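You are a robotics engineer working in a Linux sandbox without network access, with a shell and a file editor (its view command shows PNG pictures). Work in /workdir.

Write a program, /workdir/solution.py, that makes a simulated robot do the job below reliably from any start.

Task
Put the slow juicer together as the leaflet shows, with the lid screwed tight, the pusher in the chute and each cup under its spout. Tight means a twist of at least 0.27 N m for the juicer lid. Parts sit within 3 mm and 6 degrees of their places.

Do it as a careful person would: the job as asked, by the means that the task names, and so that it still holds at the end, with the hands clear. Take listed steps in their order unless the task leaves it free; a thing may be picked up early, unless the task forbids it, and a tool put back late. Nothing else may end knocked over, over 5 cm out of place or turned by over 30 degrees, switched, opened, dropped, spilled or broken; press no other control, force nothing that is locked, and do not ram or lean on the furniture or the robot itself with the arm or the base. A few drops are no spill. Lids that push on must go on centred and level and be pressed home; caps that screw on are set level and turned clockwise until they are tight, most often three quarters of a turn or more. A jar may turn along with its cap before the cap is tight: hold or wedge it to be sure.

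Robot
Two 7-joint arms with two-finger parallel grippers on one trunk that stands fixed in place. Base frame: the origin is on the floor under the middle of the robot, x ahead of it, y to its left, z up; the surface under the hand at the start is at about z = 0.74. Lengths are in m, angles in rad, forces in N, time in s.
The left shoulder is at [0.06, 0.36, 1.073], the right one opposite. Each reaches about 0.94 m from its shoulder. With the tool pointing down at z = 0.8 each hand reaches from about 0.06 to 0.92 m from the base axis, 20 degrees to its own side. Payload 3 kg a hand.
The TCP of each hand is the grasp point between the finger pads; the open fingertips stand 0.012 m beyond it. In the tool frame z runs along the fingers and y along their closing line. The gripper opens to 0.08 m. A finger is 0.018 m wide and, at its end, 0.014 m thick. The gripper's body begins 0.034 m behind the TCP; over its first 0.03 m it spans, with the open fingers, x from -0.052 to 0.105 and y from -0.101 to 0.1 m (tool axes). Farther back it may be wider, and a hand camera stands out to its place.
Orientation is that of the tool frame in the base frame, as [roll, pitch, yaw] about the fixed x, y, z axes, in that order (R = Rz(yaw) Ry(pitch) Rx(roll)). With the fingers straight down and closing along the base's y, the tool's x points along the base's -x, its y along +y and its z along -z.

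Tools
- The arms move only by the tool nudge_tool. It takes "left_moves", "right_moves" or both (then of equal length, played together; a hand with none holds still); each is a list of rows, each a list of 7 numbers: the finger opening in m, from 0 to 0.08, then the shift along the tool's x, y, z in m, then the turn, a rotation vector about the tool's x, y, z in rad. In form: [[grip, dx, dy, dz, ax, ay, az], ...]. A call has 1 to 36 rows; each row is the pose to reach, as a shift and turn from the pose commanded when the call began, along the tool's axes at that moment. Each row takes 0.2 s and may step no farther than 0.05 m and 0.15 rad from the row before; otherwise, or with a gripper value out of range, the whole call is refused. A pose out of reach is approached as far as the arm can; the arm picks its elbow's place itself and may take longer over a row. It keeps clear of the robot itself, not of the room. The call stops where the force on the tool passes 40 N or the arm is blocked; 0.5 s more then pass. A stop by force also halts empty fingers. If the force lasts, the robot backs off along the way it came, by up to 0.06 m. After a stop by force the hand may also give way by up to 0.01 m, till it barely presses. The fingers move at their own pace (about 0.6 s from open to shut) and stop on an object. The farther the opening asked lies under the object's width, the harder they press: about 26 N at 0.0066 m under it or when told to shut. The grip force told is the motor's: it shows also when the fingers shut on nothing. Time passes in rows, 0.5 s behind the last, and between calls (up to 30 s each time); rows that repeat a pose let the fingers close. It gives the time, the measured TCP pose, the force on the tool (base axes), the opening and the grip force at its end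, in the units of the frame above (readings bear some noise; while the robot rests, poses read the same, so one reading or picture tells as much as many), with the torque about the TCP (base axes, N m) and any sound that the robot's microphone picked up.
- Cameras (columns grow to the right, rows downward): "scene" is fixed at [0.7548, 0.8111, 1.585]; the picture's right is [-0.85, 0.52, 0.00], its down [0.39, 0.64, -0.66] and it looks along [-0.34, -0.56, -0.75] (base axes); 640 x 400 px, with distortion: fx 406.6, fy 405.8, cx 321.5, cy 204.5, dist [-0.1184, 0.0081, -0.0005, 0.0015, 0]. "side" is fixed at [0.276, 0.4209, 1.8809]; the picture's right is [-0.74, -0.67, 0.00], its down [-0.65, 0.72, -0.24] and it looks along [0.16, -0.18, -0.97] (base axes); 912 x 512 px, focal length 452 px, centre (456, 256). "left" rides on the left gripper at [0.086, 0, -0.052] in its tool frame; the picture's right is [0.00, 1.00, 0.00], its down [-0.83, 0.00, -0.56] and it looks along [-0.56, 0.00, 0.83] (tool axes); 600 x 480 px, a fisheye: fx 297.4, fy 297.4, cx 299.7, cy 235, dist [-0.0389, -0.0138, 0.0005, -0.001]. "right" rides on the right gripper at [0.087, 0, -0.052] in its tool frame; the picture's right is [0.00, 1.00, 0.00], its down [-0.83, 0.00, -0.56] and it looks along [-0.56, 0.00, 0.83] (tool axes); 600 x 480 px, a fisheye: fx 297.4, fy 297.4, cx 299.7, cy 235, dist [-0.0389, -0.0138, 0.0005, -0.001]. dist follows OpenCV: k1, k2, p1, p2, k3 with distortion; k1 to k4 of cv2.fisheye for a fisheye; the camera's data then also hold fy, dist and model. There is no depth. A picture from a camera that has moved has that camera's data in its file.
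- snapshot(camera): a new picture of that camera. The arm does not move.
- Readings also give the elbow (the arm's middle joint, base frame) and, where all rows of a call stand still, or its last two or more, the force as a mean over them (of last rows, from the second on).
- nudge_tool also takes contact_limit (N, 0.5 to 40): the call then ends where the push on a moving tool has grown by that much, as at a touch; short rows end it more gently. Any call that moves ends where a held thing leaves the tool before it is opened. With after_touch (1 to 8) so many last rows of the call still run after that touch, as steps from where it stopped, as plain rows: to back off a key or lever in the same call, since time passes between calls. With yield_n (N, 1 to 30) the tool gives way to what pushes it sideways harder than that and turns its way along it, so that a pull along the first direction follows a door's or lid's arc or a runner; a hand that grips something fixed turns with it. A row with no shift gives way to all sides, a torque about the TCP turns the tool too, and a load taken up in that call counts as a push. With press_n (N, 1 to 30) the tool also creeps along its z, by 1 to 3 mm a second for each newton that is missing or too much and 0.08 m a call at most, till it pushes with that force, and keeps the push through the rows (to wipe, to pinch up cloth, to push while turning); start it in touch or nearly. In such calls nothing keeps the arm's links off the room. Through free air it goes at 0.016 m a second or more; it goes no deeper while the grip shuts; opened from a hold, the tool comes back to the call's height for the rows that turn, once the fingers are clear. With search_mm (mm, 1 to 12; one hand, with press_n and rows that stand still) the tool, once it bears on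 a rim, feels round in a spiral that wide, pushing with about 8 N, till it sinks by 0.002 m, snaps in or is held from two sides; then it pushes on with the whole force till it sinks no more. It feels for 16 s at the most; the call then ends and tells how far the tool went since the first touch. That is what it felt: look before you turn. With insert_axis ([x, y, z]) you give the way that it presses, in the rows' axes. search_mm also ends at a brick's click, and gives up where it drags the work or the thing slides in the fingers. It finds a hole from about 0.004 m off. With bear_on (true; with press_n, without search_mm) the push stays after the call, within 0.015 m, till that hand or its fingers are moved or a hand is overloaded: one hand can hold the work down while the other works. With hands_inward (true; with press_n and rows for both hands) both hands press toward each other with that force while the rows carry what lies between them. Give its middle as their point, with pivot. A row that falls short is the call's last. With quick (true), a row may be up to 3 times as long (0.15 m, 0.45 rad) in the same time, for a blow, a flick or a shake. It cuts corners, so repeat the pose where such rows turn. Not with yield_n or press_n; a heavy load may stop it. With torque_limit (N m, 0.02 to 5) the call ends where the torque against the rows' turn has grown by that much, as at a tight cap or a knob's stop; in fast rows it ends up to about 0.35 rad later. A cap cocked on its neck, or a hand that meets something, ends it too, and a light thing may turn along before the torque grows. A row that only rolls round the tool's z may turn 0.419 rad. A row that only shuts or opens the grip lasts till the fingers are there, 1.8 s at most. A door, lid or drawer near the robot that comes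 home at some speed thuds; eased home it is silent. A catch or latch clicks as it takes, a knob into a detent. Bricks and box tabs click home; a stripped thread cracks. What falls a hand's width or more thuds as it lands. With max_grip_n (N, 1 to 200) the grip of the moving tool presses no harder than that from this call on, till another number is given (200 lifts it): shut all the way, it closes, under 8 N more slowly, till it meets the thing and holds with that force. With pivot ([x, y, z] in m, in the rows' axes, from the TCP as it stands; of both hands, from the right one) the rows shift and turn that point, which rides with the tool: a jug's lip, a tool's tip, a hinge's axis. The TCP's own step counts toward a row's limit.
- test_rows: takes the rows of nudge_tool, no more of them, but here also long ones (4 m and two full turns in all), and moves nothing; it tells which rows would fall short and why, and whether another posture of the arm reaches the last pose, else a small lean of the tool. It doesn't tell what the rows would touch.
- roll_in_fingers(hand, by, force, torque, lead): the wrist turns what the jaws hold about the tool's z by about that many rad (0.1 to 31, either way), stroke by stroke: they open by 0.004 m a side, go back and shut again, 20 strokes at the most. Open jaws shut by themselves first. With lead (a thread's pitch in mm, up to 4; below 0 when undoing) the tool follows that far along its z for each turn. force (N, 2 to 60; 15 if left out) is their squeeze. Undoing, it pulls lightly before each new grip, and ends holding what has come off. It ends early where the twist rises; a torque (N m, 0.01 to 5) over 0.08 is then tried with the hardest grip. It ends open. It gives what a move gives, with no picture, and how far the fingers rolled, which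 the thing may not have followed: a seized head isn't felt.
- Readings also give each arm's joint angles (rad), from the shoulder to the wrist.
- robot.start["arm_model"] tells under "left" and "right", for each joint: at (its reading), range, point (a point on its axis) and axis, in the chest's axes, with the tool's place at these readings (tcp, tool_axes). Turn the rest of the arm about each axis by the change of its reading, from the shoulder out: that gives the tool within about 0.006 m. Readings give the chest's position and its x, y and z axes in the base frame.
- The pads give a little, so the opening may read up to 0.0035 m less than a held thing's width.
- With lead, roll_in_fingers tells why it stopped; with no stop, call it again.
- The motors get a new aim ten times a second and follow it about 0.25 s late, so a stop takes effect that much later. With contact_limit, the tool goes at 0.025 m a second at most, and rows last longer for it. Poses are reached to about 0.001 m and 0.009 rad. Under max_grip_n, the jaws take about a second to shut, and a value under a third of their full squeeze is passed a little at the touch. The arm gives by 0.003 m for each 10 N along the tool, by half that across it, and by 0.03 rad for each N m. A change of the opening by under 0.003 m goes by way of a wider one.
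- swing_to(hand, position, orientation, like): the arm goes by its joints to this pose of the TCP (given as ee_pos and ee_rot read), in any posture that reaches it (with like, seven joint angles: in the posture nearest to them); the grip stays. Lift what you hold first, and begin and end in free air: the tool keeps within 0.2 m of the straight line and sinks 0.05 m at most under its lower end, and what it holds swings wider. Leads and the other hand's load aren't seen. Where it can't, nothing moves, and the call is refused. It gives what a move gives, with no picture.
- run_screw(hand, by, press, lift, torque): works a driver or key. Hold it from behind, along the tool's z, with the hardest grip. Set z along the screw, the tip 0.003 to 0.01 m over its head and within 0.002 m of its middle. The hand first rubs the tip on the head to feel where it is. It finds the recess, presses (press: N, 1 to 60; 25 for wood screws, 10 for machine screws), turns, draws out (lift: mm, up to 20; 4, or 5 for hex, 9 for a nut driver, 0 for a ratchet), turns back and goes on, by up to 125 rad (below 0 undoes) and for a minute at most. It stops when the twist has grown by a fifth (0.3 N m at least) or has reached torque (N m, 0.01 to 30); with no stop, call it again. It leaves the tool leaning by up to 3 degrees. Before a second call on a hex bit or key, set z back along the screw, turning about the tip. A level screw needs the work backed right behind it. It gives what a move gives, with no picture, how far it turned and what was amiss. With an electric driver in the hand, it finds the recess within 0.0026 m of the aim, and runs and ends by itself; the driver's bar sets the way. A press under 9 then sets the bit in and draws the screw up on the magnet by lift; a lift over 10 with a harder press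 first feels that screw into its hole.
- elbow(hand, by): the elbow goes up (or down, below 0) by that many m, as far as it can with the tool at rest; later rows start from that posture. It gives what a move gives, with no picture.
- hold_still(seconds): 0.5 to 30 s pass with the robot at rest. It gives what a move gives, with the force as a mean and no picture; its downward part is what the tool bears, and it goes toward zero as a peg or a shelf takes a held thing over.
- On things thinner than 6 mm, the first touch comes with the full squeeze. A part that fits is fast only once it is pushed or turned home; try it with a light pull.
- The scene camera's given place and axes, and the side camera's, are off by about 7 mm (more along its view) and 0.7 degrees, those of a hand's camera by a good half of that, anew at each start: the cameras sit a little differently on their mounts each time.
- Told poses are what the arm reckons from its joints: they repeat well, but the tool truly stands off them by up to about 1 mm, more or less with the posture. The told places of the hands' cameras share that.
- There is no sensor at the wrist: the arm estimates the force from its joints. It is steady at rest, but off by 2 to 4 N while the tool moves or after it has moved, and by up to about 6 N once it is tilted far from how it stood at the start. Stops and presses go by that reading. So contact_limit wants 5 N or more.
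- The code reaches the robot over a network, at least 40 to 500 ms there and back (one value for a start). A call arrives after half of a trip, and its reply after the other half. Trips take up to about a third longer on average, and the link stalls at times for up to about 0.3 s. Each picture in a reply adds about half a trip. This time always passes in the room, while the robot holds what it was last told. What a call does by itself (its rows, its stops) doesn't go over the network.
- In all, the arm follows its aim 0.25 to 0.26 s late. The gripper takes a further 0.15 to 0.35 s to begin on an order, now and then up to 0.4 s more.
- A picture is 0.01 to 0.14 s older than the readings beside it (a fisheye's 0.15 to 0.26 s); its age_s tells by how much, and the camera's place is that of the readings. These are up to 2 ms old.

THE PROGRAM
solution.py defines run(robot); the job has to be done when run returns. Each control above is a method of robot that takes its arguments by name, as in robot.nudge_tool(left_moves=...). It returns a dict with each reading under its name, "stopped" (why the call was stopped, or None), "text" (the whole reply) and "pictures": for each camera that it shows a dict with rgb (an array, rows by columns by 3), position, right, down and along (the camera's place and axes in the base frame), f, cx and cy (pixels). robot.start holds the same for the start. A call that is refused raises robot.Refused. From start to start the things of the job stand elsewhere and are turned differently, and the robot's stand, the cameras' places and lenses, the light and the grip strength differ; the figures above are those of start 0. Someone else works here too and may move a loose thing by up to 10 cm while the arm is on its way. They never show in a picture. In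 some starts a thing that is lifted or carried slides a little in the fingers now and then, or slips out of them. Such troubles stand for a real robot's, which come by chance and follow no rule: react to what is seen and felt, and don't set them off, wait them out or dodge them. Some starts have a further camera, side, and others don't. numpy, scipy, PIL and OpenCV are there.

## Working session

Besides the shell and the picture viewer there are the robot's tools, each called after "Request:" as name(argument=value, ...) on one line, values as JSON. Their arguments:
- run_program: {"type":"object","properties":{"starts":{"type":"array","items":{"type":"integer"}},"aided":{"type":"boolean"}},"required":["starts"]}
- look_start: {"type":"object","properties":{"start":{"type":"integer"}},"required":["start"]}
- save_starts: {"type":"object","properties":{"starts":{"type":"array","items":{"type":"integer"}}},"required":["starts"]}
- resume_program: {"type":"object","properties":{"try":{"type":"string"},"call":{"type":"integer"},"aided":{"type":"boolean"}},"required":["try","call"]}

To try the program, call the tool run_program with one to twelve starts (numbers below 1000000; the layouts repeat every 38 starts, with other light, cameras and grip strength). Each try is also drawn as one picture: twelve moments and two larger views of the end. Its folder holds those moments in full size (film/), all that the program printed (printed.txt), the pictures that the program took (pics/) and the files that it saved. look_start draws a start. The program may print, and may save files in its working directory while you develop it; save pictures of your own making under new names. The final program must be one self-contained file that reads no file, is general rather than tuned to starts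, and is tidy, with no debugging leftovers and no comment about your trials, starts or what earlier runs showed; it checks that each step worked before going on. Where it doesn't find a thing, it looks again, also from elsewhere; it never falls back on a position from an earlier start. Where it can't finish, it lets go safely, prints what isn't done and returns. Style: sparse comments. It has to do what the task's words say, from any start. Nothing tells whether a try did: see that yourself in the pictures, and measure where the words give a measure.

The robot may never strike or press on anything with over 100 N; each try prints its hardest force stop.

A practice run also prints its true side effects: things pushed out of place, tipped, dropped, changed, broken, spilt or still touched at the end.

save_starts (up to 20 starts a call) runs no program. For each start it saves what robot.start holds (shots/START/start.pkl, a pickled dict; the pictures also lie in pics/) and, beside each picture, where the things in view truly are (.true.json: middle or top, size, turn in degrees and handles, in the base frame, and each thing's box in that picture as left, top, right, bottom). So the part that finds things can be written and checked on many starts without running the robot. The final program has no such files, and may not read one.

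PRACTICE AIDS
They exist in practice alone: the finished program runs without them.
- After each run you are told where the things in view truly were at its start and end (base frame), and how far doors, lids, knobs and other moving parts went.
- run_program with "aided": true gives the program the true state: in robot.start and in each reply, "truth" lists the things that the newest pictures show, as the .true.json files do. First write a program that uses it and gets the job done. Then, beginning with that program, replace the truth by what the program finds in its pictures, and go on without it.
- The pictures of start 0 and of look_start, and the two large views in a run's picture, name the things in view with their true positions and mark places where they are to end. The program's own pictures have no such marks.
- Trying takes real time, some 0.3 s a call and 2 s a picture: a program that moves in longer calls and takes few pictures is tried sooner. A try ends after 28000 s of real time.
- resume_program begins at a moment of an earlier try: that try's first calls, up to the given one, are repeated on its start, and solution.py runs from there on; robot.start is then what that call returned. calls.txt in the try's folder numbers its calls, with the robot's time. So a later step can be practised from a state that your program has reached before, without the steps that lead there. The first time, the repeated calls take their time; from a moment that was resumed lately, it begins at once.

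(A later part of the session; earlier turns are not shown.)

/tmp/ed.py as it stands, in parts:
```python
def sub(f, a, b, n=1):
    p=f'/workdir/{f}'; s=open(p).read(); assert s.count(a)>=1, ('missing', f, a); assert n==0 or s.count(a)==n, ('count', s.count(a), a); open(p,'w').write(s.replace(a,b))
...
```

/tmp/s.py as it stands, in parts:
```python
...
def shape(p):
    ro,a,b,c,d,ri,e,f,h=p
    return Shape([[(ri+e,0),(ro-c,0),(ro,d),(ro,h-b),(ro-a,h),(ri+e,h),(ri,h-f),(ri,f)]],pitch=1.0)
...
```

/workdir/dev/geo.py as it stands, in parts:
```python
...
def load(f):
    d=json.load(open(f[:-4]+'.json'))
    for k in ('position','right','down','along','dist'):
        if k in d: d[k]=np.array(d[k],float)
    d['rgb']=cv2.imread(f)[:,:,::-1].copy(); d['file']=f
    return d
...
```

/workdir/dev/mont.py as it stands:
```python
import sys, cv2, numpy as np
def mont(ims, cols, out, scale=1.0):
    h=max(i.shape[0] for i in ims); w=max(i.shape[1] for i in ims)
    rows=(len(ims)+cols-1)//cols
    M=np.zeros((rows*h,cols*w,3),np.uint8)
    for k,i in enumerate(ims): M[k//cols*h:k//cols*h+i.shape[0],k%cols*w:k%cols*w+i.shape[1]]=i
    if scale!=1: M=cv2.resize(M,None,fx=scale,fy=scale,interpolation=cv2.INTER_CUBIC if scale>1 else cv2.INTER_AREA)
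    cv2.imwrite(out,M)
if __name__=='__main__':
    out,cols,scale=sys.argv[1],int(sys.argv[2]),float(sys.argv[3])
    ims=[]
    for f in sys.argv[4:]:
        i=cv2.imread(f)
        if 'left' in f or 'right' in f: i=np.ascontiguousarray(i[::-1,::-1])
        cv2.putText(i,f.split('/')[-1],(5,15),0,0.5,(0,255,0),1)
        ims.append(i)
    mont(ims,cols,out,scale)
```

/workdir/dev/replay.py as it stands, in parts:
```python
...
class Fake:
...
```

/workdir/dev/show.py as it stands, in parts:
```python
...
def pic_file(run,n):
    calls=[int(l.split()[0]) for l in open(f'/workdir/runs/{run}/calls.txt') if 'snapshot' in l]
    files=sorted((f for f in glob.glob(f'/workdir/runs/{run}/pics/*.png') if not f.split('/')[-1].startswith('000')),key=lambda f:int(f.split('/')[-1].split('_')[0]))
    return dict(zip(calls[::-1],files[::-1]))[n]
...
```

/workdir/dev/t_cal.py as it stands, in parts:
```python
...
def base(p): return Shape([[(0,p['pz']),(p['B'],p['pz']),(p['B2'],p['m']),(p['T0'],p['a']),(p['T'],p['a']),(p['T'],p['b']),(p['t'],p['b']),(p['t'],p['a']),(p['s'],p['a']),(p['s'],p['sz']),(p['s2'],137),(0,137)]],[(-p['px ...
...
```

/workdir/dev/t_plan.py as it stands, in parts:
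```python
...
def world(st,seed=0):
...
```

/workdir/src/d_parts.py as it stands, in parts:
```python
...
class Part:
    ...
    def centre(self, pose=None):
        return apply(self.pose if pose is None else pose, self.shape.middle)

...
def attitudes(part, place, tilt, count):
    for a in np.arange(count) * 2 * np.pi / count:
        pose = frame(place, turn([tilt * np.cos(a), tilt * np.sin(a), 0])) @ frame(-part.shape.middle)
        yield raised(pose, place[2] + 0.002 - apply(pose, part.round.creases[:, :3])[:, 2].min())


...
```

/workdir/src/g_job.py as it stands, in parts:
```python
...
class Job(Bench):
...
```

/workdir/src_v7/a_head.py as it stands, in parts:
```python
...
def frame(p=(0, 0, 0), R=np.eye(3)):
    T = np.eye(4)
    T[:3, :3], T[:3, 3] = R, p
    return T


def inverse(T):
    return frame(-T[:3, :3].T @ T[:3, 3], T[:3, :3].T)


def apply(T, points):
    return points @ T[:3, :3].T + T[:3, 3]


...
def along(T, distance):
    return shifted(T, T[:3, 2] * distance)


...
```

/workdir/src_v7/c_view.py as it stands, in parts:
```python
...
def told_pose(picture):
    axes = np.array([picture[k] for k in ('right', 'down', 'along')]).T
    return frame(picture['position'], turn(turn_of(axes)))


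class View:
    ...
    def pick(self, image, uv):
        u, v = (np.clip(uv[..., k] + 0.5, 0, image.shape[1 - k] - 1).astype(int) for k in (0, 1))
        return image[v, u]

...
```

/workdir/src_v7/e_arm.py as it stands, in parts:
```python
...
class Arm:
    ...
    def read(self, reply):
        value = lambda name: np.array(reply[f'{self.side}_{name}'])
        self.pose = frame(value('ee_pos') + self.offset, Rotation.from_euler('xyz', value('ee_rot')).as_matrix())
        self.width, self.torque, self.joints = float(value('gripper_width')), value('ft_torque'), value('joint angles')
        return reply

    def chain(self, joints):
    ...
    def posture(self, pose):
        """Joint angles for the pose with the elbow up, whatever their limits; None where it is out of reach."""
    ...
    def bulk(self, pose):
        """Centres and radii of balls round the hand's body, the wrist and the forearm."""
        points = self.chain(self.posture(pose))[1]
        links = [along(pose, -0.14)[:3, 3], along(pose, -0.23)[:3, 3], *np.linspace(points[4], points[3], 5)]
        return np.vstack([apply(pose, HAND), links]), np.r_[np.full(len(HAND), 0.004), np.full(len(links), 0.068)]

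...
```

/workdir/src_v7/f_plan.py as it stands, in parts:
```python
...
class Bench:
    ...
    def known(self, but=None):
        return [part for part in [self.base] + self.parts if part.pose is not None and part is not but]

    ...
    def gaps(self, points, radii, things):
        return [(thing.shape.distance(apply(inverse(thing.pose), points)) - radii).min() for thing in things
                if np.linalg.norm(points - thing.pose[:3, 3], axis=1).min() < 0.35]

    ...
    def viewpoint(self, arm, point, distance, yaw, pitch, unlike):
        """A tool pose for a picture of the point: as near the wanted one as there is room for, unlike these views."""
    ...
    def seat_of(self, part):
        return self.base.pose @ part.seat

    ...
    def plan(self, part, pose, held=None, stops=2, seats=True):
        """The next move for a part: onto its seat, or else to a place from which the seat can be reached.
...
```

View /workdir/v/a.png

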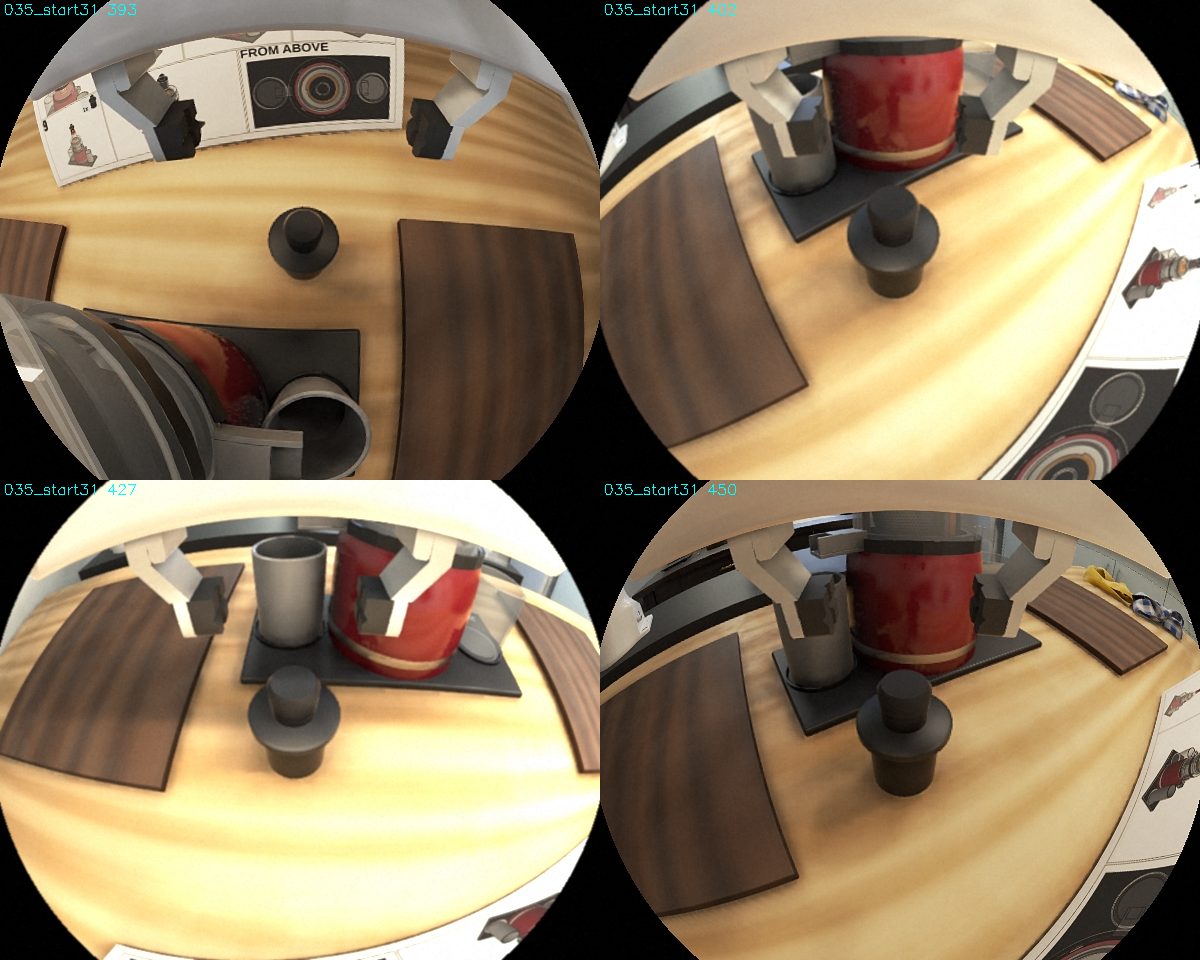

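```bash
cd /workdir && cat > solution.py <<'EOF'
import numpy as np
def show(r):
    print(np.round(r['right_ee_pos'],4),np.round(r['right_ee_rot'],3),'F',r['right_ft_force'],'T',r['right_ft_torque'],np.round(r['right_joint angles'],2),r['stopped'])
def run(robot):
    show(robot.hold_still(seconds=0.5))
    show(robot.nudge_tool(right_moves=[[0.05,0,0,0.006,0,0,0],[0.05,0,0,0.015,0,0,0]]))
    show(robot.nudge_tool(right_moves=[[0.05,0,0,z,0,0,0] for z in (0.009,0.026,0.035)],contact_limit=10))
    show(robot.hold_still(seconds=1))
    robot.snapshot(camera='scene'); robot.snapshot(camera='right'); robot.snapshot(camera='left')
    for k in range(4): show(robot.nudge_tool(right_moves=[[0.05,0,0,-0.01,0,0,0]]*3))
EOF
```

```text
(no output)
```

Request:
resume_program(try="035_start31", call=402)

```text
start 31: the program ran to its end; ended at 736 s after 11 calls; force stops 0; side effects: none; picture: runs/037_start31/film.png
truly, at the start (base frame, m): juice cup middle [0.47, -0.207, 0.79], turned 147.0 degrees; pulp cup middle [0.487, -0.306, 0.79], turned -155.0 degrees; juicer bowl middle [0.586, 0.498, 0.777], turned -88.0 degrees; shaft seal middle [0.306, -0.105, 0.75], turned -70.0 degrees; wiper cage middle [0.386, 0.576, 0.78], turned 9.0 degrees; sieve basket middle [0.316, 0.263, 0.778], turned -82.0 degrees; auger middle [0.339, -0.284, 0.793], turned -117.0 degrees; pusher middle [0.586, 0.016, 0.774], turned 138.0 degrees; juicer lid middle [0.632, -0.219, 0.802], turned -177.0 degrees; slow juicer base middle [0.465, 0.1, 0.808], turned -90.0 degrees; roller board middle [0.875, -0.195, 1.435], turned -90.0 degrees; short shaft roller middle [0.839, -0.097, 1.436], turned -90.0 degrees; juicer basket board middle [0.476, 0.427,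 0.745], turned -95.0 degrees; juicer lid board middle [0.467, -0.192, 0.745], turned -91.0 degrees; slow juicer leaflet middle [0.795, 0.135, 0.873], turned -82.0 degrees
truly, at the end (base frame, m): juice cup middle [0.465, 0.192, 0.787], turned -43.0 degrees; pulp cup middle [0.465, 0.008, 0.787], turned -111.0 degrees; juicer bowl middle [0.465, 0.099, 0.871], turned -91.0 degrees; shaft seal middle [0.465, 0.099, 0.854], turned -138.0 degrees; wiper cage middle [0.465, 0.099, 0.88], turned -91.0 degrees; sieve basket middle [0.464, 0.099, 0.887], turned -84.0 degrees; auger middle [0.465, 0.1, 0.901], turned -86.0 degrees; pusher middle [0.586, 0.016, 0.774], turned 138.0 degrees; juicer lid middle [0.465, 0.099, 0.94], turned 97.0 degrees; slow juicer base middle [0.465, 0.1, 0.808], turned -90.0 degrees; slow juicer leaflet middle [0.795, 0.135, 0.873], turned -82.0 degrees; juicer lid board middle [0.467, -0.192, 0.745], turned -91.0 degrees; juicer basket board middle [0.476, 0.427, 0.745], turned -95.0 degrees
[0.5859 0.0158 0.8534] [-3.14  -0.005 -0.623] F [-0.9, -1.4, 0.7] T [0.02, -0.08, 0.05] [ 0.61  0.58  0.02  1.84 -0.02  0.72 -1.88] None
[0.5863 0.0154 0.8386] [-3.14  -0.007 -0.623] F [-1.4, -2.0, 2.9] T [0.01, -0.16, -0.09] [ 0.6   0.61  0.02  1.84 -0.03  0.7  -1.88] None
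[0.5866 0.0154 0.803 ] [-3.14  -0.005 -0.625] F [0.1, -0.3, 2.0] T [-0.16, -0.01, 0.01] [ 0.6   0.68  0.02  1.82 -0.03  0.64 -1.87] None
[0.5863 0.0157 0.8029] [-3.14  -0.005 -0.623] F [-0.2, -0.4, 2.3] T [-0.15, 0.01, 0.02] [ 0.6   0.68  0.02  1.82 -0.03  0.64 -1.87] None
[0.5861 0.0155 0.8127] [-3.14  -0.005 -0.623] F [-1.4, -1.2, 1.1] T [-0.02, -0.09, -0.02] [ 0.6   0.66  0.02  1.83 -0.03  0.65 -1.87] None
[0.5859 0.0155 0.823 ] [-3.14  -0.005 -0.623] F [-1.4, 0.0, 0.6] T [-0.07, -0.16, -0.18] [ 0.6   0.64  0.03  1.83 -0.04  0.67 -1.87] None
[0.586  0.0156 0.8335] [-3.14  -0.005 -0.623] F [-0.3, -2.5, 1.1] T [0.16, -0.01, -0.06] [ 0.59  0.61  0.03  1.84 -0.04  0.69 -1.87] None
[0.5858 0.0155 0.8427] [-3.14  -0.005 -0.623] F [-2.8, -1.1, 1.2] T [-0.1, -0.33, -0.14] [ 0.59  0.6   0.03  1.84 -0.04  0.7  -1.87] None
```

```bash
cd /workdir && cat > solution.py <<'EOF'
import numpy as np
def show(r):
    print(np.round(r['right_ee_pos'],4),np.round(r['right_ee_rot'],3),'F',r['right_ft_force'],'T',r['right_ft_torque'],np.round(r['right_joint angles'],2),r['stopped'])
def run(robot):
    show(robot.start); print(robot.start['text'][:300])
    show(robot.hold_still(seconds=0.5))
    show(robot.nudge_tool(right_moves=[[0.05,0,0,-0.02,0,0,0]]*3))
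EOF
cat runs/035_start31/pics/000_right.json; cd dev; python3 - <<'EOF'
from replay import *
from show import pic_file
job=Job(Fake())
for n in (402,427):
    f=pic_file('035_start31',n); arm=job.arms['right' in os.path.basename(f)]
    T=told_pose(load(f))@inverse(arm.camera); print(n,arm.side,T[:3,3]*1000,Rotation.from_matrix(T[:3,:3]).as_euler('xyz'))
EOF
```

```text
{"position": [0.5616, -0.2039, 1.1768], "right": [-0.0012, 1.0, -0.0001], "down": [0.8266, 0.0011, 0.5628], "along": [0.5628, 0.0006, -0.8266], "f": 297.4, "cx": 299.7, "cy": 235.0, "fy": 297.4, "dist": [-0.0389, -0.0138, 0.0005, -0.001], "model": "fisheye", "age_s": 0.239}402 right [585.533  16.525 853.216] [-3.14  -0.007 -0.622]
427 right [585.237  16.385 852.639] [ 3.139 -0.002  0.029]
```

Request:
resume_program(try="035_start31", call=404)

```text
start 31: the program ran to its end; ended at 730 s after 2 calls; force stops 0; side effects: none; picture: runs/038_start31/film.png
truly, at the start (base frame, m): juice cup middle [0.47, -0.207, 0.79], turned 147.0 degrees; pulp cup middle [0.487, -0.306, 0.79], turned -155.0 degrees; juicer bowl middle [0.586, 0.498, 0.777], turned -88.0 degrees; shaft seal middle [0.306, -0.105, 0.75], turned -70.0 degrees; wiper cage middle [0.386, 0.576, 0.78], turned 9.0 degrees; sieve basket middle [0.316, 0.263, 0.778], turned -82.0 degrees; auger middle [0.339, -0.284, 0.793], turned -117.0 degrees; pusher middle [0.586, 0.016, 0.774], turned 138.0 degrees; juicer lid middle [0.632, -0.219, 0.802], turned -177.0 degrees; slow juicer base middle [0.465, 0.1, 0.808], turned -90.0 degrees; roller board middle [0.875, -0.195, 1.435], turned -90.0 degrees; short shaft roller middle [0.839, -0.097, 1.436], turned -90.0 degrees; juicer basket board middle [0.476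, 0.427, 0.745], turned -95.0 degrees; juicer lid board middle [0.467, -0.192, 0.745], turned -91.0 degrees; slow juicer leaflet middle [0.795, 0.135, 0.873], turned -82.0 degrees
truly, at the end (base frame, m): juice cup middle [0.465, 0.192, 0.787], turned -43.0 degrees; pulp cup middle [0.465, 0.008, 0.787], turned -111.0 degrees; juicer bowl middle [0.465, 0.099, 0.871], turned -91.0 degrees; wiper cage middle [0.465, 0.099, 0.88], turned -91.0 degrees; sieve basket middle [0.464, 0.098, 0.887], turned -84.0 degrees; auger middle [0.465, 0.1, 0.901], turned -86.0 degrees; pusher middle [0.586, 0.016, 0.774], turned 138.0 degrees; juicer lid middle [0.465, 0.099, 0.94], turned 97.0 degrees; slow juicer base middle [0.465, 0.1, 0.808], turned -90.0 degrees; slow juicer leaflet middle [0.795, 0.135, 0.873], turned -82.0 degrees; juicer lid board middle [0.467, -0.192, 0.745], turned -91.0 degrees; juicer basket board middle [0.476, 0.427, 0.745], turned -95.0 degrees
[0.5878 0.0167 0.8065] [-3.138e+00  2.000e-03 -6.180e-01] F [-1.8, -1.0, 1.3] T [0.14, -0.14, 0.06] [ 0.59  0.67  0.03  1.82 -0.02  0.65 -1.89] None
clock: 727.6
left_ee_pos: [0.3304, 0.5786, 1.2801]
left_ee_rot: [-3.14, -0.002, -3.14]
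left_ft_force: [-1.5, 1.4, 0.0]
left_ft_torque: [-0.23, -0.17, -0.12]
left_gripper_width: 0.0801
left_finger_force: 0.0
left_joint angles: [-0.665, -0.621, -0.01, 2.121, -0.007, 1.644, -0.67]
left_elbow: [-0.0319,
[0.5879 0.0164 0.8062] [-3.138e+00  2.000e-03 -6.200e-01] F [-0.9, -1.1, 0.7] T [0.17, -0.03, 0.04] [ 0.59  0.67  0.03  1.82 -0.02  0.65 -1.89] None
[0.5859 0.0157 0.8226] [ 3.138e+00  3.000e-03 -6.180e-01] F [0.0, -0.6, 0.7] T [-0.12, 0.04, -0.14] [ 0.59  0.64  0.03  1.83 -0.03  0.68 -1.89] None
```

```bash
cd /workdir && cat > solution.py <<'EOF'
import numpy as np
def show(r):
    print(np.round(r['right_ee_pos'],4),np.round(r['right_ee_rot'],3),'F',r['right_ft_force'],r['stopped'])
def run(robot):
    show(robot.start)
    show(robot.hold_still(seconds=0.5))
    show(robot.hold_still(seconds=0.5))
EOF
cd dev; python3 - <<'EOF'
from util import *
# shortfall of the contact-limited approach against its own last row, over the logged runs
E=[]
for f in sorted(glob.glob('/workdir/runs/03[236]*/calls.pkl')):
    C=pickle.load(open(f,'rb'))
    for a,b in zip(C,C[1:]):
        n,name,k,r=b
        if name=='nudge_tool' and k.get('contact_limit')==10 and a[0]==n-1:
            s='left' if 'left_moves' in k else 'right'
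            P=lambda r:frame(r[s+'_ee_pos'],Rotation.from_euler('xyz',r[s+'_ee_rot']).as_matrix())
            E.append(np.r_[apply(inverse(P(a[3])),P(r)[:3,3])-k[s+'_moves'][-1][1:4]]*1000)
E=np.array(E); print(len(E),E.mean(0),E.std(0),np.sort(np.linalg.norm(E,axis=1))[-8:])
EOF
```

```text
155 [-0.024  0.037  0.015] [0.369 0.4   0.408] [1.132 1.173 1.176 1.214 1.237 1.284 1.494 1.541]
```

Request:
resume_program(try="035_start31", call=403)

```text
start 31: the program ran to its end; ended at 728 s after 2 calls; force stops 0; side effects: none; picture: runs/039_start31/film.png
truly, at the start (base frame, m): juice cup middle [0.47, -0.207, 0.79], turned 147.0 degrees; pulp cup middle [0.487, -0.306, 0.79], turned -155.0 degrees; juicer bowl middle [0.586, 0.498, 0.777], turned -88.0 degrees; shaft seal middle [0.306, -0.105, 0.75], turned -70.0 degrees; wiper cage middle [0.386, 0.576, 0.78], turned 9.0 degrees; sieve basket middle [0.316, 0.263, 0.778], turned -82.0 degrees; auger middle [0.339, -0.284, 0.793], turned -117.0 degrees; pusher middle [0.586, 0.016, 0.774], turned 138.0 degrees; juicer lid middle [0.632, -0.219, 0.802], turned -177.0 degrees; slow juicer base middle [0.465, 0.1, 0.808], turned -90.0 degrees; roller board middle [0.875, -0.195, 1.435], turned -90.0 degrees; short shaft roller middle [0.839, -0.097, 1.436], turned -90.0 degrees; juicer basket board middle [0.476, 0.427, 0.745], turned -95.0 degrees; juicer lid board middle [0.467, -0.192, 0.745], turned -91.0 degrees; slow juicer leaflet middle [0.795, 0.135, 0.873], turned -82.0 degrees
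truly, at the end (base frame, m): juice cup middle [0.465, 0.192, 0.787], turned -43.0 degrees; pulp cup middle [0.465, 0.008, 0.787], turned -111.0 degrees; juicer bowl middle [0.465, 0.099, 0.871], turned -91.0 degrees; wiper cage middle [0.465, 0.099, 0.88], turned -91.0 degrees; sieve basket middle [0.464, 0.098, 0.887], turned -84.0 degrees; auger middle [0.465, 0.1, 0.901], turned -86.0 degrees; pusher middle [0.586, 0.016, 0.774], turned 138.0 degrees; juicer lid middle [0.465, 0.099, 0.94], turned 97.0 degrees; slow juicer base middle [0.465, 0.1, 0.808], turned -90.0 degrees; slow juicer leaflet middle [0.795, 0.135, 0.873], turned -82.0 degrees; juicer lid board middle [0.467, -0.192, 0.745], turned -91.0 degrees; juicer basket board middle [0.476, 0.427, 0.745], turned -95.0 degrees
[0.5863 0.0154 0.838 ] [-3.138e+00  3.000e-03 -6.230e-01] F [-0.7, -1.0, 0.7] None
[0.5863 0.0153 0.8381] [-3.138e+00  2.000e-03 -6.230e-01] F [-0.3, -0.7, 1.5] None
[0.5863 0.0153 0.8381] [-3.138e+00  2.000e-03 -6.230e-01] F [-0.5, -0.6, 1.5] None
```

```bash
cd /workdir && cat > solution.py <<'EOF'
import numpy as np
def run(robot):
    print([l for l in robot.start['text'].split('\n') if not l.startswith(('left_','right_','chest'))], list(robot.start))
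EOF
ls runs/037_start31/pics | tail; python3 - <<'EOF'
import cv2,glob
fs=sorted(glob.glob('/workdir/runs/037_start31/pics/*.png'))[-3:]
ims=[cv2.imread(f) for f in fs]; print(fs)
import numpy as np
sc=[i for i,f in zip(ims,fs) if 'scene' in f][0]; lf=[i for i,f in zip(ims,fs) if 'left' in f][0]
cv2.imwrite('/workdir/v/a.png',np.hstack([cv2.resize(sc[0:280,200:520],(914,800),interpolation=cv2.INTER_CUBIC),cv2.resize(lf[::-1,::-1],(1000,800))]))
EOF
```

```text
450_right.json
450_right.png
455_scene.json
455_scene.png
456_right.json
456_right.png
457_left.json
457_left.png
['/workdir/runs/037_start31/pics/455_scene.png', '/workdir/runs/037_start31/pics/456_right.png', '/workdir/runs/037_start31/pics/457_left.png']
```

Request:
resume_program(try="035_start31", call=404)

```text
start 31: the program ran to its end; ended at 728 s after 0 calls; force stops 0; side effects: juicer lid is still touched; picture: runs/040_start31/film.png
truly, at the start (base frame, m): juice cup middle [0.47, -0.207, 0.79], turned 147.0 degrees; pulp cup middle [0.487, -0.306, 0.79], turned -155.0 degrees; juicer bowl middle [0.586, 0.498, 0.777], turned -88.0 degrees; shaft seal middle [0.306, -0.105, 0.75], turned -70.0 degrees; wiper cage middle [0.386, 0.576, 0.78], turned 9.0 degrees; sieve basket middle [0.316, 0.263, 0.778], turned -82.0 degrees; auger middle [0.339, -0.284, 0.793], turned -117.0 degrees; pusher middle [0.586, 0.016, 0.774], turned 138.0 degrees; juicer lid middle [0.632, -0.219, 0.802], turned -177.0 degrees; slow juicer base middle [0.465, 0.1, 0.808], turned -90.0 degrees; roller board middle [0.875, -0.195, 1.435], turned -90.0 degrees; short shaft roller middle [0.839, -0.097, 1.436], turned -90.0 degrees; juicer basket board middle [0.476, 0.427, 0.745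], turned -95.0 degrees; juicer lid board middle [0.467, -0.192, 0.745], turned -91.0 degrees; slow juicer leaflet middle [0.795, 0.135, 0.873], turned -82.0 degrees
truly, at the end (base frame, m): juice cup middle [0.465, 0.192, 0.787], turned -43.0 degrees; pulp cup middle [0.465, 0.008, 0.787], turned -111.0 degrees; juicer bowl middle [0.465, 0.099, 0.871], turned -91.0 degrees; wiper cage middle [0.465, 0.099, 0.88], turned -91.0 degrees; sieve basket middle [0.464, 0.098, 0.887], turned -84.0 degrees; auger middle [0.465, 0.1, 0.901], turned -86.0 degrees; pusher middle [0.586, 0.016, 0.774], turned 138.0 degrees; juicer lid middle [0.465, 0.099, 0.94], turned 97.0 degrees; slow juicer base middle [0.465, 0.1, 0.808], turned -90.0 degrees; slow juicer leaflet middle [0.795, 0.135, 0.873], turned -82.0 degrees; juicer lid board middle [0.467, -0.192, 0.745], turned -91.0 degrees; juicer basket board middle [0.476, 0.427, 0.745], turned -95.0 degrees
['clock: 727.6', "right joints allow a turn about the tool's z of: [4.538, -2.269]", 'the right forearm leant on something, up to 17 N', 'stops so far: 1'] ['stopped', 'text', 'clock', 'left_ee_pos', 'left_ee_rot', 'left_ft_force', 'left_ft_torque', 'left_gripper_width', 'left_finger_force', 'left_joint angles', 'left_elbow', 'right_ee_pos', 'right_ee_rot', 'right_ft_force', 'right_ft_torque', 'right_gripper_width', 'right_finger_force', 'right_joint angles', 'right_elbow', "right joints allow a turn about the tool's z of", 'the right forearm leant on something, up to 17 N', 'chest position', 'chest axes', 'stops so far', 'pictures', 'arm_model']
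```

View /workdir/v/a.png

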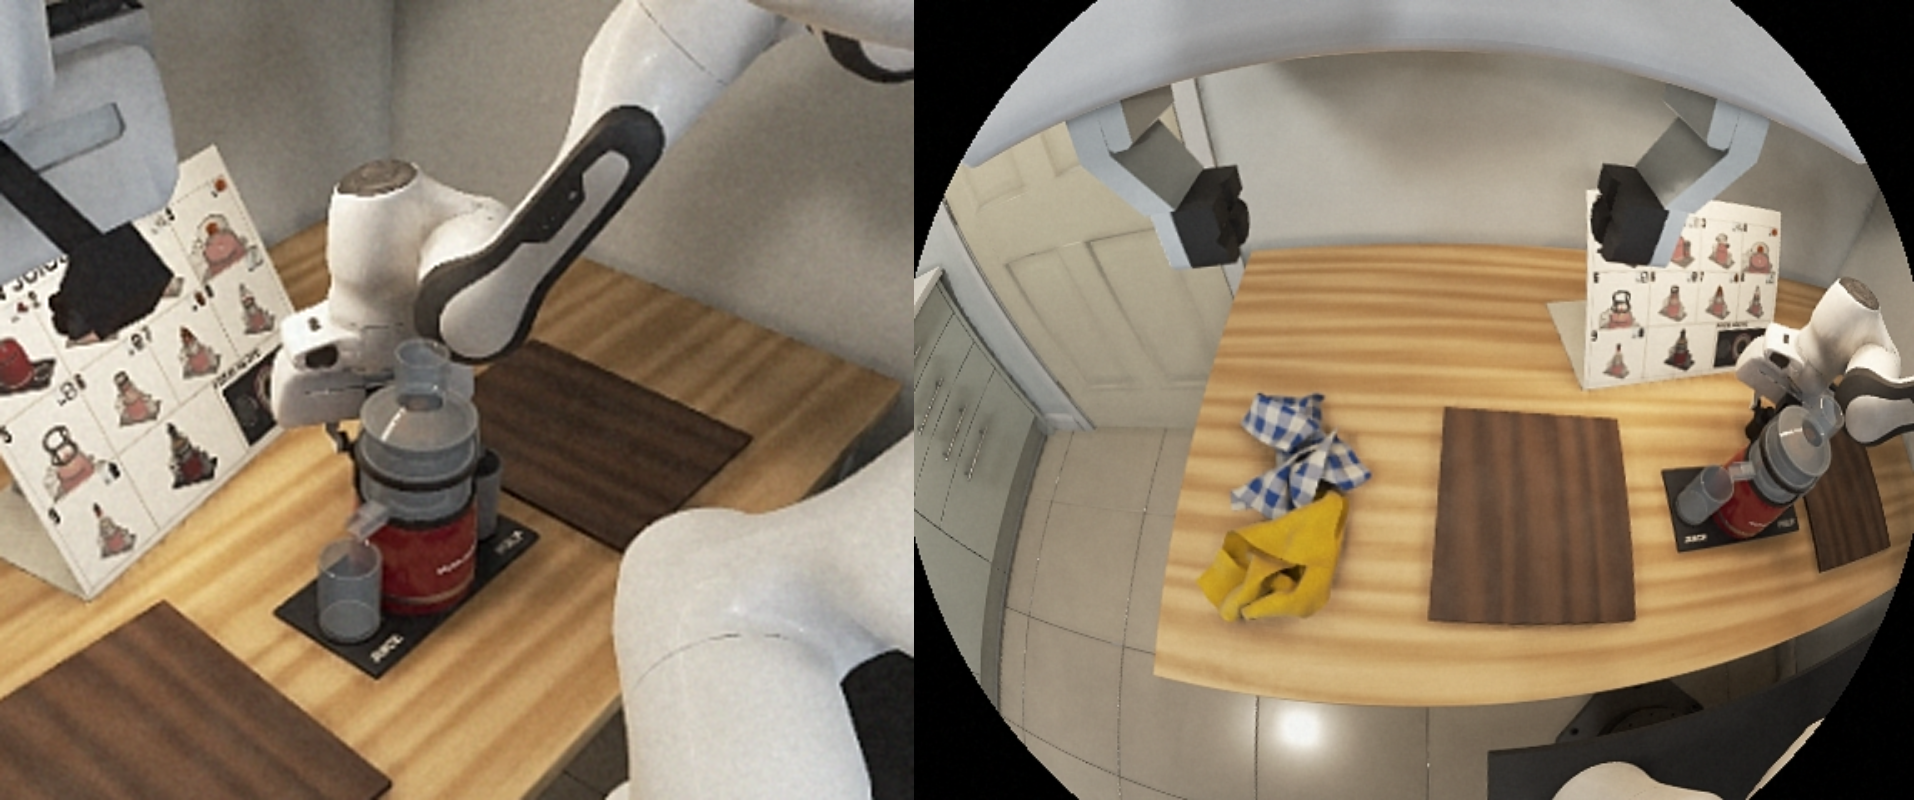

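```bash
cd /workdir/dev && cat > t_lean.py <<'EOF'
from util import *
from collections import Counter
keys=Counter(); n=0
for f in sorted(glob.glob('/workdir/runs/*/calls.pkl')):
    run=f.split('/')[-2]
    if int(run[:3])<int(sys.argv[1]): continue
    n+=1
    for c,name,k,r in pickle.load(open(f,'rb')):
        for key in r:
            if key.startswith(('left_','right_','chest','clock','stopped','stops so')) or 'joints allow' in key: continue
            if 'leant' in key:
                s='left' if 'left' in key else 'right'
                print(run,c,name,key,np.array(r[s+'_ee_pos']),np.round(r[s+'_joint angles'],2),np.array(r[s+'_elbow']))
            else: keys[''.join(ch for ch in key if not ch.isdigit())[:90]]+=1
print(n); [print(v,k) for k,v in keys.most_common(25)]
EOF
python3 t_lean.py 0; python3 - <<'EOF'
from util import *
m=pickle.load(open('/workdir/shots/0/start.pkl','rb'))['arm_model']
for s in ('left','right'): print(s,np.array(m[s]['point']),np.array(m[s]['axis']),m[s]['tcp'],sep='\n')
EOF
```

```text
013_start15 314 nudge_tool the right forearm leant on something, up to 9 N [ 0.436 -0.247  0.993] [ 1.02 -0.48 -0.74  2.66 -0.41  0.89  0.96] [ 0.059 -0.468  1.381]
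013_start15 315 swing_to the right forearm leant on something, up to 10 N [ 0.436 -0.247  0.992] [ 0.3  -0.36 -0.    2.67 -0.    0.83  0.65] [ 0.027 -0.37   1.398]
018_start0 347 nudge_tool the right forearm leant on something, up to 30 N [ 0.381 -0.319  0.938] [ 0.78 -0.46 -0.76  2.79 -0.23  0.92  0.77] [ 0.037 -0.462  1.382]
018_start0 348 nudge_tool the right forearm leant on something, up to 9 N [ 0.485 -0.23   0.969] [ 0.97 -0.12 -0.7   2.43  0.01  0.94  0.8 ] [ 0.118 -0.369  1.394]
018_start12 280 nudge_tool the right forearm leant on something, up to 42 N [ 0.362 -0.418  1.262] [ 0.58 -0.89 -0.44  2.24 -0.34  1.73  0.28] [-0.087 -0.497  1.33 ]
021_start27 372 nudge_tool the right forearm leant on something, up to 19 N [ 0.432 -0.303  1.145] [-2.21  0.74  2.53  2.42 -0.4   1.37 -0.01] [ 0.001 -0.518  1.352]
021_start27 373 nudge_tool the right forearm leant on something, up to 15 N [ 0.438 -0.236  1.092] [-2.07  0.62  2.48  2.48 -0.4   1.2  -0.12] [ 0.043 -0.499  1.368]
021_start27 376 nudge_tool the right forearm leant on something, up to 26 N [ 0.427 -0.318  1.158] [-2.32  0.73  2.59  2.41 -0.36  1.39 -0.04] [-0.016 -0.506  1.355]
021_start27 380 nudge_tool the right forearm leant on something, up to 57 N [ 0.43  -0.31   1.153] [-2.23  0.74  2.54  2.41 -0.4   1.39  0.  ] [-0.004 -0.518  1.352]
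021_start27 381 nudge_tool the right forearm leant on something, up to 14 N [ 0.439 -0.259  1.11 ] [-2.12  0.66  2.5   2.46 -0.4   1.25 -0.08] [ 0.029 -0.506  1.364]
021_start27 384 nudge_tool the right forearm leant on something, up to 43 N [ 0.43  -0.313  1.153] [-2.3   0.72  2.58  2.42 -0.37  1.37 -0.04] [-0.012 -0.506  1.356]
021_start27 388 nudge_tool the right forearm leant on something, up to 46 N [ 0.429 -0.312  1.153] [-2.29  0.73  2.58  2.42 -0.37  1.38 -0.04] [-0.011 -0.508  1.355]
021_start27 392 nudge_tool the right forearm leant on something, up to 45 N [ 0.427 -0.319  1.159] [-2.31  0.73  2.59  2.41 -0.38  1.4  -0.03] [-0.016 -0.506  1.355]
021_start27 396 nudge_tool the right forearm leant on something, up to 46 N [ 0.42  -0.336  1.175] [-2.37  0.76  2.62  2.39 -0.36  1.44 -0.01] [-0.03  -0.504  1.352]
021_start27 397 nudge_tool the right forearm leant on something, up to 36 N [ 0.425 -0.323  1.163] [-2.27  0.76  2.56  2.4  -0.41  1.43  0.01] [-0.013 -0.517  1.35 ]
021_start27 398 nudge_tool the right forearm leant on something, up to 62 N [ 0.422 -0.33   1.166] [-2.34  0.74  2.61  2.4  -0.37  1.44 -0.01] [-0.022 -0.505  1.354]
021_start27 399 nudge_tool the right forearm leant on something, up to 16 N [ 0.425 -0.323  1.163] [-2.26  0.76  2.56  2.39 -0.41  1.44  0.02] [-0.012 -0.518  1.35 ]
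021_start27 400 nudge_tool the right forearm leant on something, up to 49 N [ 0.424 -0.326  1.166] [-2.32  0.74  2.6   2.39 -0.38  1.44 -0.01] [-0.019 -0.506  1.354]
021_start27 401 nudge_tool the right forearm leant on something, up to 24 N [ 0.425 -0.324  1.163] [-2.31  0.74  2.59  2.39 -0.38  1.43 -0.01] [-0.016 -0.507  1.355]
021_start27 402 nudge_tool the right forearm leant on something, up to 15 N [ 0.424 -0.329  1.168] [-2.28  0.76  2.57  2.38 -0.4   1.45  0.02] [-0.015 -0.516  1.35 ]
021_start27 403 nudge_tool the right forearm leant on something, up to 32 N [ 0.424 -0.329  1.167] [-2.34  0.74  2.6   2.39 -0.38  1.44 -0.01] [-0.02  -0.504  1.355]
021_start27 404 nudge_tool the right forearm leant on something, up to 37 N [ 0.422 -0.334  1.173] [-2.29  0.77  2.57  2.38 -0.41  1.47  0.04] [-0.019 -0.518  1.348]
021_start27 405 elbow the right forearm leant on something, up to 47 N [ 0.422 -0.336  1.172] [-2.58  0.68  2.77  2.39 -0.25  1.4  -0.13] [-0.041 -0.459  1.368]
021_start27 406 nudge_tool the right forearm leant on something, up to 125 N [ 0.403 -0.376  1.204] [-2.45  0.8   2.65  2.34 -0.37  1.56  0.04] [-0.051 -0.503  1.345]
021_start27 407 nudge_tool the right forearm leant on something, up to 31 N [ 0.408 -0.367  1.196] [-2.44  0.78  2.65  2.35 -0.36  1.53  0.03] [-0.046 -0.5    1.349]
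021_start27 408 nudge_tool the right forearm leant on something, up to 9 N [ 0.405 -0.371  1.2  ] [-2.39  0.82  2.61  2.34 -0.4   1.57  0.07] [-0.044 -0.515  1.341]
021_start27 409 elbow the right forearm leant on something, up to 11 N [ 0.405 -0.371  1.199] [-2.62  0.74  2.76  2.35 -0.28  1.51 -0.06] [-0.059 -0.465  1.358]
021_start27 410 nudge_tool the right forearm leant on something, up to 28 N [ 0.38  -0.398  1.23 ] [-2.47  0.88  2.66  2.31 -0.38  1.66  0.13] [-0.07  -0.513  1.331]
021_start27 411 nudge_tool the right forearm leant on something, up to 21 N [ 0.383 -0.398  1.228] [-2.53  0.85  2.69  2.31 -0.35  1.63  0.08] [-0.073 -0.497  1.337]
021_start27 412 nudge_tool the right forearm leant on something, up to 12 N [ 0.381 -0.4    1.231] [-2.47  0.88  2.66  2.3  -0.39  1.66  0.13] [-0.07  -0.513  1.331]
021_start27 413 elbow the right forearm leant on something, up to 15 N [ 0.381 -0.399  1.23 ] [-2.72  0.8   2.79  2.32 -0.26  1.6  -0.02] [-0.085 -0.457  1.349]
021_start27 436 nudge_tool the right forearm leant on something, up to 75 N [ 0.391 -0.386  1.226] [-2.44  0.85  2.64  2.3  -0.38  1.63  0.34] [-0.059 -0.514  1.336]
021_start27 437 nudge_tool the right forearm leant on something, up to 42 N [ 0.39  -0.389  1.226] [-2.5   0.83  2.68  2.3  -0.35  1.62  0.3 ] [-0.065 -0.499  1.341]
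021_start27 438 nudge_tool the right forearm leant on something, up to 32 N [ 0.4   -0.379  1.214] [-2.46  0.81  2.66  2.32 -0.36  1.58  0.34] [-0.054 -0.502  1.344]
021_start27 439 nudge_tool the right forearm leant on something, up to 21 N [ 0.396 -0.382  1.22 ] [-2.42  0.84  2.64  2.31 -0.38  1.61  0.36] [-0.054 -0.513  1.338]
021_start27 440 nudge_tool the right forearm leant on something, up to 29 N [ 0.396 -0.382  1.219] [-2.48  0.82  2.66  2.31 -0.35  1.6   0.33] [-0.058 -0.501  1.342]
021_start27 441 nudge_tool the right forearm leant on something, up to 22 N [ 0.396 -0.382  1.22 ] [-2.49  0.81  2.67  2.31 -0.35  1.59  0.32] [-0.059 -0.498  1.344]
021_start27 442 nudge_tool the right forearm leant on something, up to 10 N [ 0.406 -0.369  1.209] [-2.38  0.82  2.62  2.32 -0.39  1.57  0.39] [-0.043 -0.514  1.342]
021_start27 443 nudge_tool the right forearm leant on something, up to 65 N [ 0.404 -0.373  1.207] [-2.44  0.8   2.65  2.33 -0.37  1.57  0.36] [-0.048 -0.504  1.346]
021_start27 444 nudge_tool the right forearm leant on something, up to 14 N [ 0.412 -0.362  1.198] [-2.36  0.8   2.6   2.33 -0.4   1.55  0.41] [-0.035 -0.515  1.344]
021_start27 445 nudge_tool the right forearm leant on something, up to 53 N [ 0.411 -0.364  1.198] [-2.42  0.78  2.64  2.34 -0.37  1.54  0.37] [-0.041 -0.502  1.349]
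021_start27 446 nudge_tool the right forearm leant on something, up to 27 N [ 0.419 -0.352  1.188] [-2.32  0.78  2.58  2.34 -0.41  1.52  0.44] [-0.025 -0.516  1.347]
021_start27 447 nudge_tool the right forearm leant on something, up to 47 N [ 0.418 -0.353  1.188] [-2.39  0.76  2.62  2.35 -0.38  1.51  0.4 ] [-0.032 -0.503  1.352]
021_start27 448 nudge_tool the right forearm leant on something, up to 14 N [ 0.424 -0.341  1.179] [-2.29  0.76  2.57  2.35 -0.41  1.5   0.46] [-0.016 -0.516  1.349]
021_start27 449 nudge_tool the right forearm leant on something, up to 53 N [ 0.421 -0.344  1.181] [-2.36  0.74  2.61  2.35 -0.38  1.49  0.42] [-0.025 -0.503  1.354]
021_start27 450 nudge_tool the right forearm leant on something, up to 33 N [ 0.427 -0.33   1.172] [-2.24  0.75  2.54  2.36 -0.43  1.48  0.49] [-0.007 -0.518  1.351]
021_start27 451 elbow the right forearm leant on something, up to 36 N [ 0.428 -0.33   1.171] [-2.66  0.63  2.84  2.38 -0.21  1.4   0.28] [-0.036 -0.438  1.375]
036_start31 376 nudge_tool the right forearm leant on something, up to 46 N [ 0.387 -0.341  1.245] [ 0.52 -0.76 -0.3   2.27 -0.21  1.6   0.42] [-0.068 -0.462  1.356]
036_start31 377 nudge_tool the right forearm leant on something, up to 11 N [ 0.472 -0.226  1.177] [ 0.55 -0.41 -0.2   2.21 -0.08  1.34  0.74] [ 0.025 -0.4    1.395]
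036_start31 400 nudge_tool the right forearm leant on something, up to 5 N [0.586 0.015 0.802] [ 0.6   0.68  0.02  1.82 -0.02  0.65 -1.99] [ 0.276 -0.211  1.267]
134
545 head pan, tilt
119 hardest press of base, trunk or arm so far
109 right hand out of reach, approached as far as the arm can
45 left hand out of reach, approached as far as the arm can
25 heard
left
[[ 0.06   0.36   0.   ]
 [ 0.06   0.36   0.   ]
 [-0.05   0.359  0.296]
 [ 0.027  0.364  0.325]
 [ 0.418  0.388  0.297]
 [ 0.418  0.388  0.297]
 [ 0.506  0.392  0.19 ]]
[[ 0.     0.    -1.   ]
 [-0.012  1.     0.   ]
 [ 0.349  0.004 -0.937]
 [-0.061  0.998 -0.018]
 [-0.959 -0.054  0.279]
 [-0.056  0.998 -0.001]
 [ 0.     0.001  1.   ]]
[0.5055, 0.3923, 0.0899]
right
[[ 0.06  -0.36   0.   ]
 [ 0.06  -0.36   0.   ]
 [ 0.081 -0.349  0.315]
 [ 0.151 -0.306  0.309]
 [ 0.483 -0.103  0.256]
 [ 0.483 -0.103  0.256]
 [ 0.558 -0.057  0.149]]
[[ 0.     0.     1.   ]
 [-0.459  0.888  0.   ]
 [ 0.067  0.035  0.997]
 [-0.521  0.854  0.005]
 [ 0.802  0.492 -0.339]
 [-0.523  0.852 -0.   ]
 [ 0.    -0.    -1.   ]]
[0.5584, -0.0571, 0.0493]
```

View /workdir/start0/pics/000_side.png

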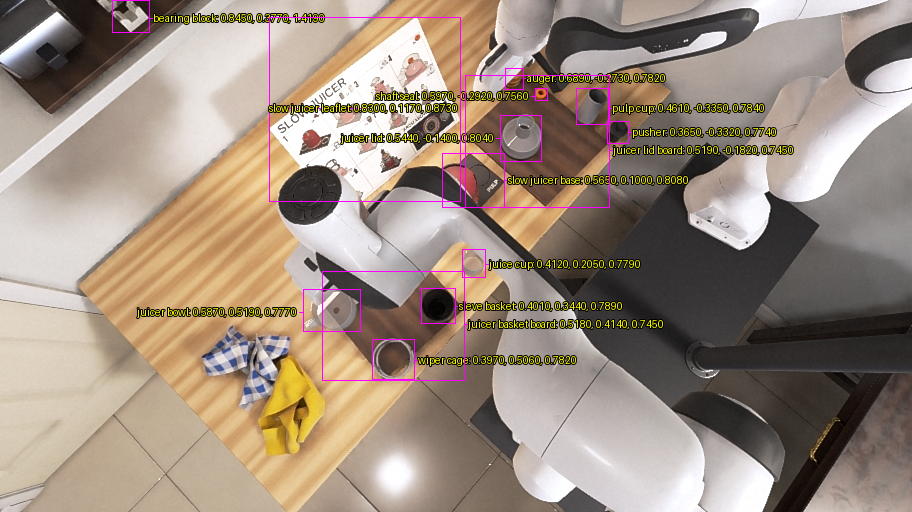

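```bash
cd /workdir && python3 - <<'EOF'
exec(open('/tmp/ed.py').read())
sub('src/e_arm.py','''        """Centres and radii of balls round the hand's body, the wrist and the forearm."""
        points = self.chain(self.posture(pose))[1]
        links = [along(pose, -0.14)[:3, 3], along(pose, -0.23)[:3, 3], *np.linspace(points[4], points[3], 5)]
''','''        """Centres and radii of balls round the hand's body, the wrist and the forearm with its inward bulge."""
        _, points, axes = self.chain(self.posture(pose))
        forearm = np.linspace(points[4], points[3], 5)
        bulge = forearm[:2] - self.sign * np.outer([0.066, 0.05], axes[5])
        links = [along(pose, -0.14)[:3, 3], along(pose, -0.23)[:3, 3], *forearm, *bulge]
''')
EOF
cd dev; cat t_plan.py | head -50; echo ----; cat t_fallen.py | head -60
```

```text
from util import *
exec(src('d','e','f','g'))
from lay import things
TN={'base':'slow juicer base','bowl':'juicer bowl','juice cup':'juice cup','pulp cup':'pulp cup','cage':'wiper cage','sieve':'sieve basket','seal':'shaft seal','lid':'juicer lid','pusher':'pusher','auger':'auger'}
class Rob:
    Refused=KeyError
    def __init__(s,st): s.start=pickle.load(open(f'/workdir/shots/{st}/start.pkl','rb'))
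def world(st,seed=0):
    rng=np.random.default_rng(seed); T=things(st); J=Job(Rob(st)); b=np.array([*T['slow juicer base']['centre'][:2],0.74]); J.base.pose=frame(b)
    J.boards=[Thing(BOARD_SHAPE,frame([*t['centre'][:2],.74])@spin(np.radians(t['yaw']+90))) for n,t in T.items() if 'board' in n]
    t=T.get('slow juicer leaflet',dict(centre=b+[.28,0,0],yaw=-90)); J.leaflets=[Thing(LEAFLET_SHAPE,frame([*t['centre'][:2],.74])@spin(np.radians(t['yaw']+90))@frame([-.0965,0,0],turn([0,-.94,0])))]
    for p in J.parts:
        t=T.get(TN[p.name])
        if t is None: continue
        c=np.array(t['centre']); a=rng.uniform(0,7)
        if t['tilt']<60:
            B=min(J.boards,key=lambda B:np.linalg.norm(B.pose[:3,3]-c)); l=apply(inverse(B.pose),c); k=np.argmax(abs(l[:2])-[.15,.13]); d=B.pose[:3,k]*np.sign(l[k]); a=np.arctan2(d[1],d[0])
        p.pose=frame(c,turn(np.radians(t['tilt'])*np.array([-np.sin(a),np.cos(a),0])))@spin(np.radians(t['yaw']))@frame(-p.shape.middle)
        if t['tilt']<1: p.pose[2,3]=.74+.011*(t['foot_top_z'][0]>.745)
    return J
def desc(T): return '%4.0f/%2.0f'%(np.degrees(yaw_of(T@frame(R=DOWN))),180-np.degrees(tilt_of(T)))
if __name__=='__main__':
  for st in map(int,sys.argv[1:]):
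    J=world(st); print(st,end=': '); t0=time.time()
    for p in J.parts:
        for k in range(4):
            if p.pose is None: p.pose=J.seat_of(p); break
            P=J.plan(p,p.pose)
            if P is None: print('**NONE**',p.name,end=' | '); p.pose=J.seat_of(p); break
            print(p.name[:5],P.pick.arm.side[0],'%.1f'%P.cost,desc(p.pose@P.pick.grip),'' if P.seats else 'RELAY',end=' | '); p.pose=P.goal
            if 0.1<tilt_of(p.pose)<1.1: p.pose=frame([*p.centre()[:2],.74+.011*(p.centre()[2]>.762)])
            if P.seats: break
        J.seated.append(p)
    print('%.0fs'%(time.time()-t0),flush=True)
----
"""t_fallen.py [k n]: search on the saved fallen-part cases"""
from t_lost import *
cases=pickle.load(open('cases.pkl','rb')); k,n=(map(int,sys.argv[1:3]) if len(sys.argv)>2 else (0,1))
only=sys.argv[3:] 
for i,c in enumerate(cases):
    if i%n!=k or (only and str(i) not in only): continue
    J=job_at(c['run'],c['name']); p=J.named[c['name']]; p.fell=True; out=''
    for kind in ('near','wide'):
        if not c[kind]: continue
        vs=views_at(J,c['run'],c[kind]); t0=time.time()
        if kind=='near':
            aim=vs[0].place+vs[0].pose[:3,2]*0.21
            level=J.table_level(aim[:2],(0.16,0.16),p); inside=np.abs(c['centre'][:2]-aim[:2]).max()<0.16
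        else: level=J.table_level(J.base.pose[:2,3]+[0.04,0],AREA,p); inside=True
        if not inside: out+=' near:outside'; continue
        T=search(p,vs,[level])
        if T is None: r='NONE'
        else:
            e=np.linalg.norm(p.centre(T)-c['centre'])*1000; near=nearest_views(vs,p.centre(T))
            r='%s e%.0f t%.0f m%.2f'%('ok' if e<6 else 'WRONG',e,np.degrees(tilt_of(T)),merit(p,T,near))
        out+=' %s:%s %.0fs'%(kind,r,time.time()-t0)
    print(i,c['run'],c['name'],c['tilt'],out,flush=True)
```

```bash
cd /workdir/dev && ls ../shots | tr '\n' ' '; cat > t_bulge.py <<'EOF'
from t_plan import *
from multiprocessing import Pool
new=Arm.bulk
def old(self,pose):
    b,r=new(self,pose); return b[:-2],r[:-2]
def one(st):
    J=world(st); out=[]; rng=np.random.default_rng(st)
    for p in J.parts:
        if p.pose is not None:
            poses=[p.pose]
            while len(poses)<3:
                place=J.base.pose[:3,3]+[rng.uniform(-0.17,0.15),rng.uniform(-0.25,0.25),0]
                T=list(attitudes(p,place,(0,p.lying)[len(poses)-1],12))[rng.integers(12)]
                if min(J.gaps(apply(T,p.shape.creases[:,:3]),0.0,J.known(p)+J.leaflets))>0.01: poses.append(T)
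            for k,T in enumerate(poses):
                keep,p.pose,row=p.pose,T,[]
                for f in (old,new):
                    Arm.bulk=f; P=J.plan(p,T)
                    c=p.centre(); arms=sorted(J.arms,key=lambda a:np.linalg.norm(a.shoulder-c)); h=np.arctan2(*(c-arms[0].shoulder)[1::-1])
                    V=all(any(J.viewpoint(a,c,0.21,h+d,0.0,()) is not None for a in arms) for d in (-0.6,0.6))
                    row.append((None if P is None else (round(P.cost,1),P.pick.arm.side[0],P.seats),V))
                p.pose=keep; out.append((st,p.name,k,row))
        p.pose=J.seat_of(p); J.seated.append(p)
    return out
if __name__=='__main__':
    with Pool(2) as P: R=sum(P.map(one,range(0,int(sys.argv[1]))),[])
    for k in range(3):
        rows=[r for r in R if r[2]==k]; print(k,len(rows),'none old/new',[sum(r[3][i][0] is None for r in rows) for i in (0,1)],'no view',[sum(not r[3][i][1] for r in rows) for i in (0,1)])
    for r in R:
        a,b=r[3]
        if (a[0] is None)!=(b[0] is None) or a[1]!=b[1] or a[0] and (a[0][1:]!=b[0][1:] or abs(a[0][0]-b[0][0])>0.5): print(r)
EOF
time timeout 560 python3 t_bulge.py 10
```

```text
0 1 10 11 12 13 14 15 16 17 18 19 2 3 4 5 6 7 8 9 
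real	9m20.008s
user	0m0.494s
sys	0m0.052s
```

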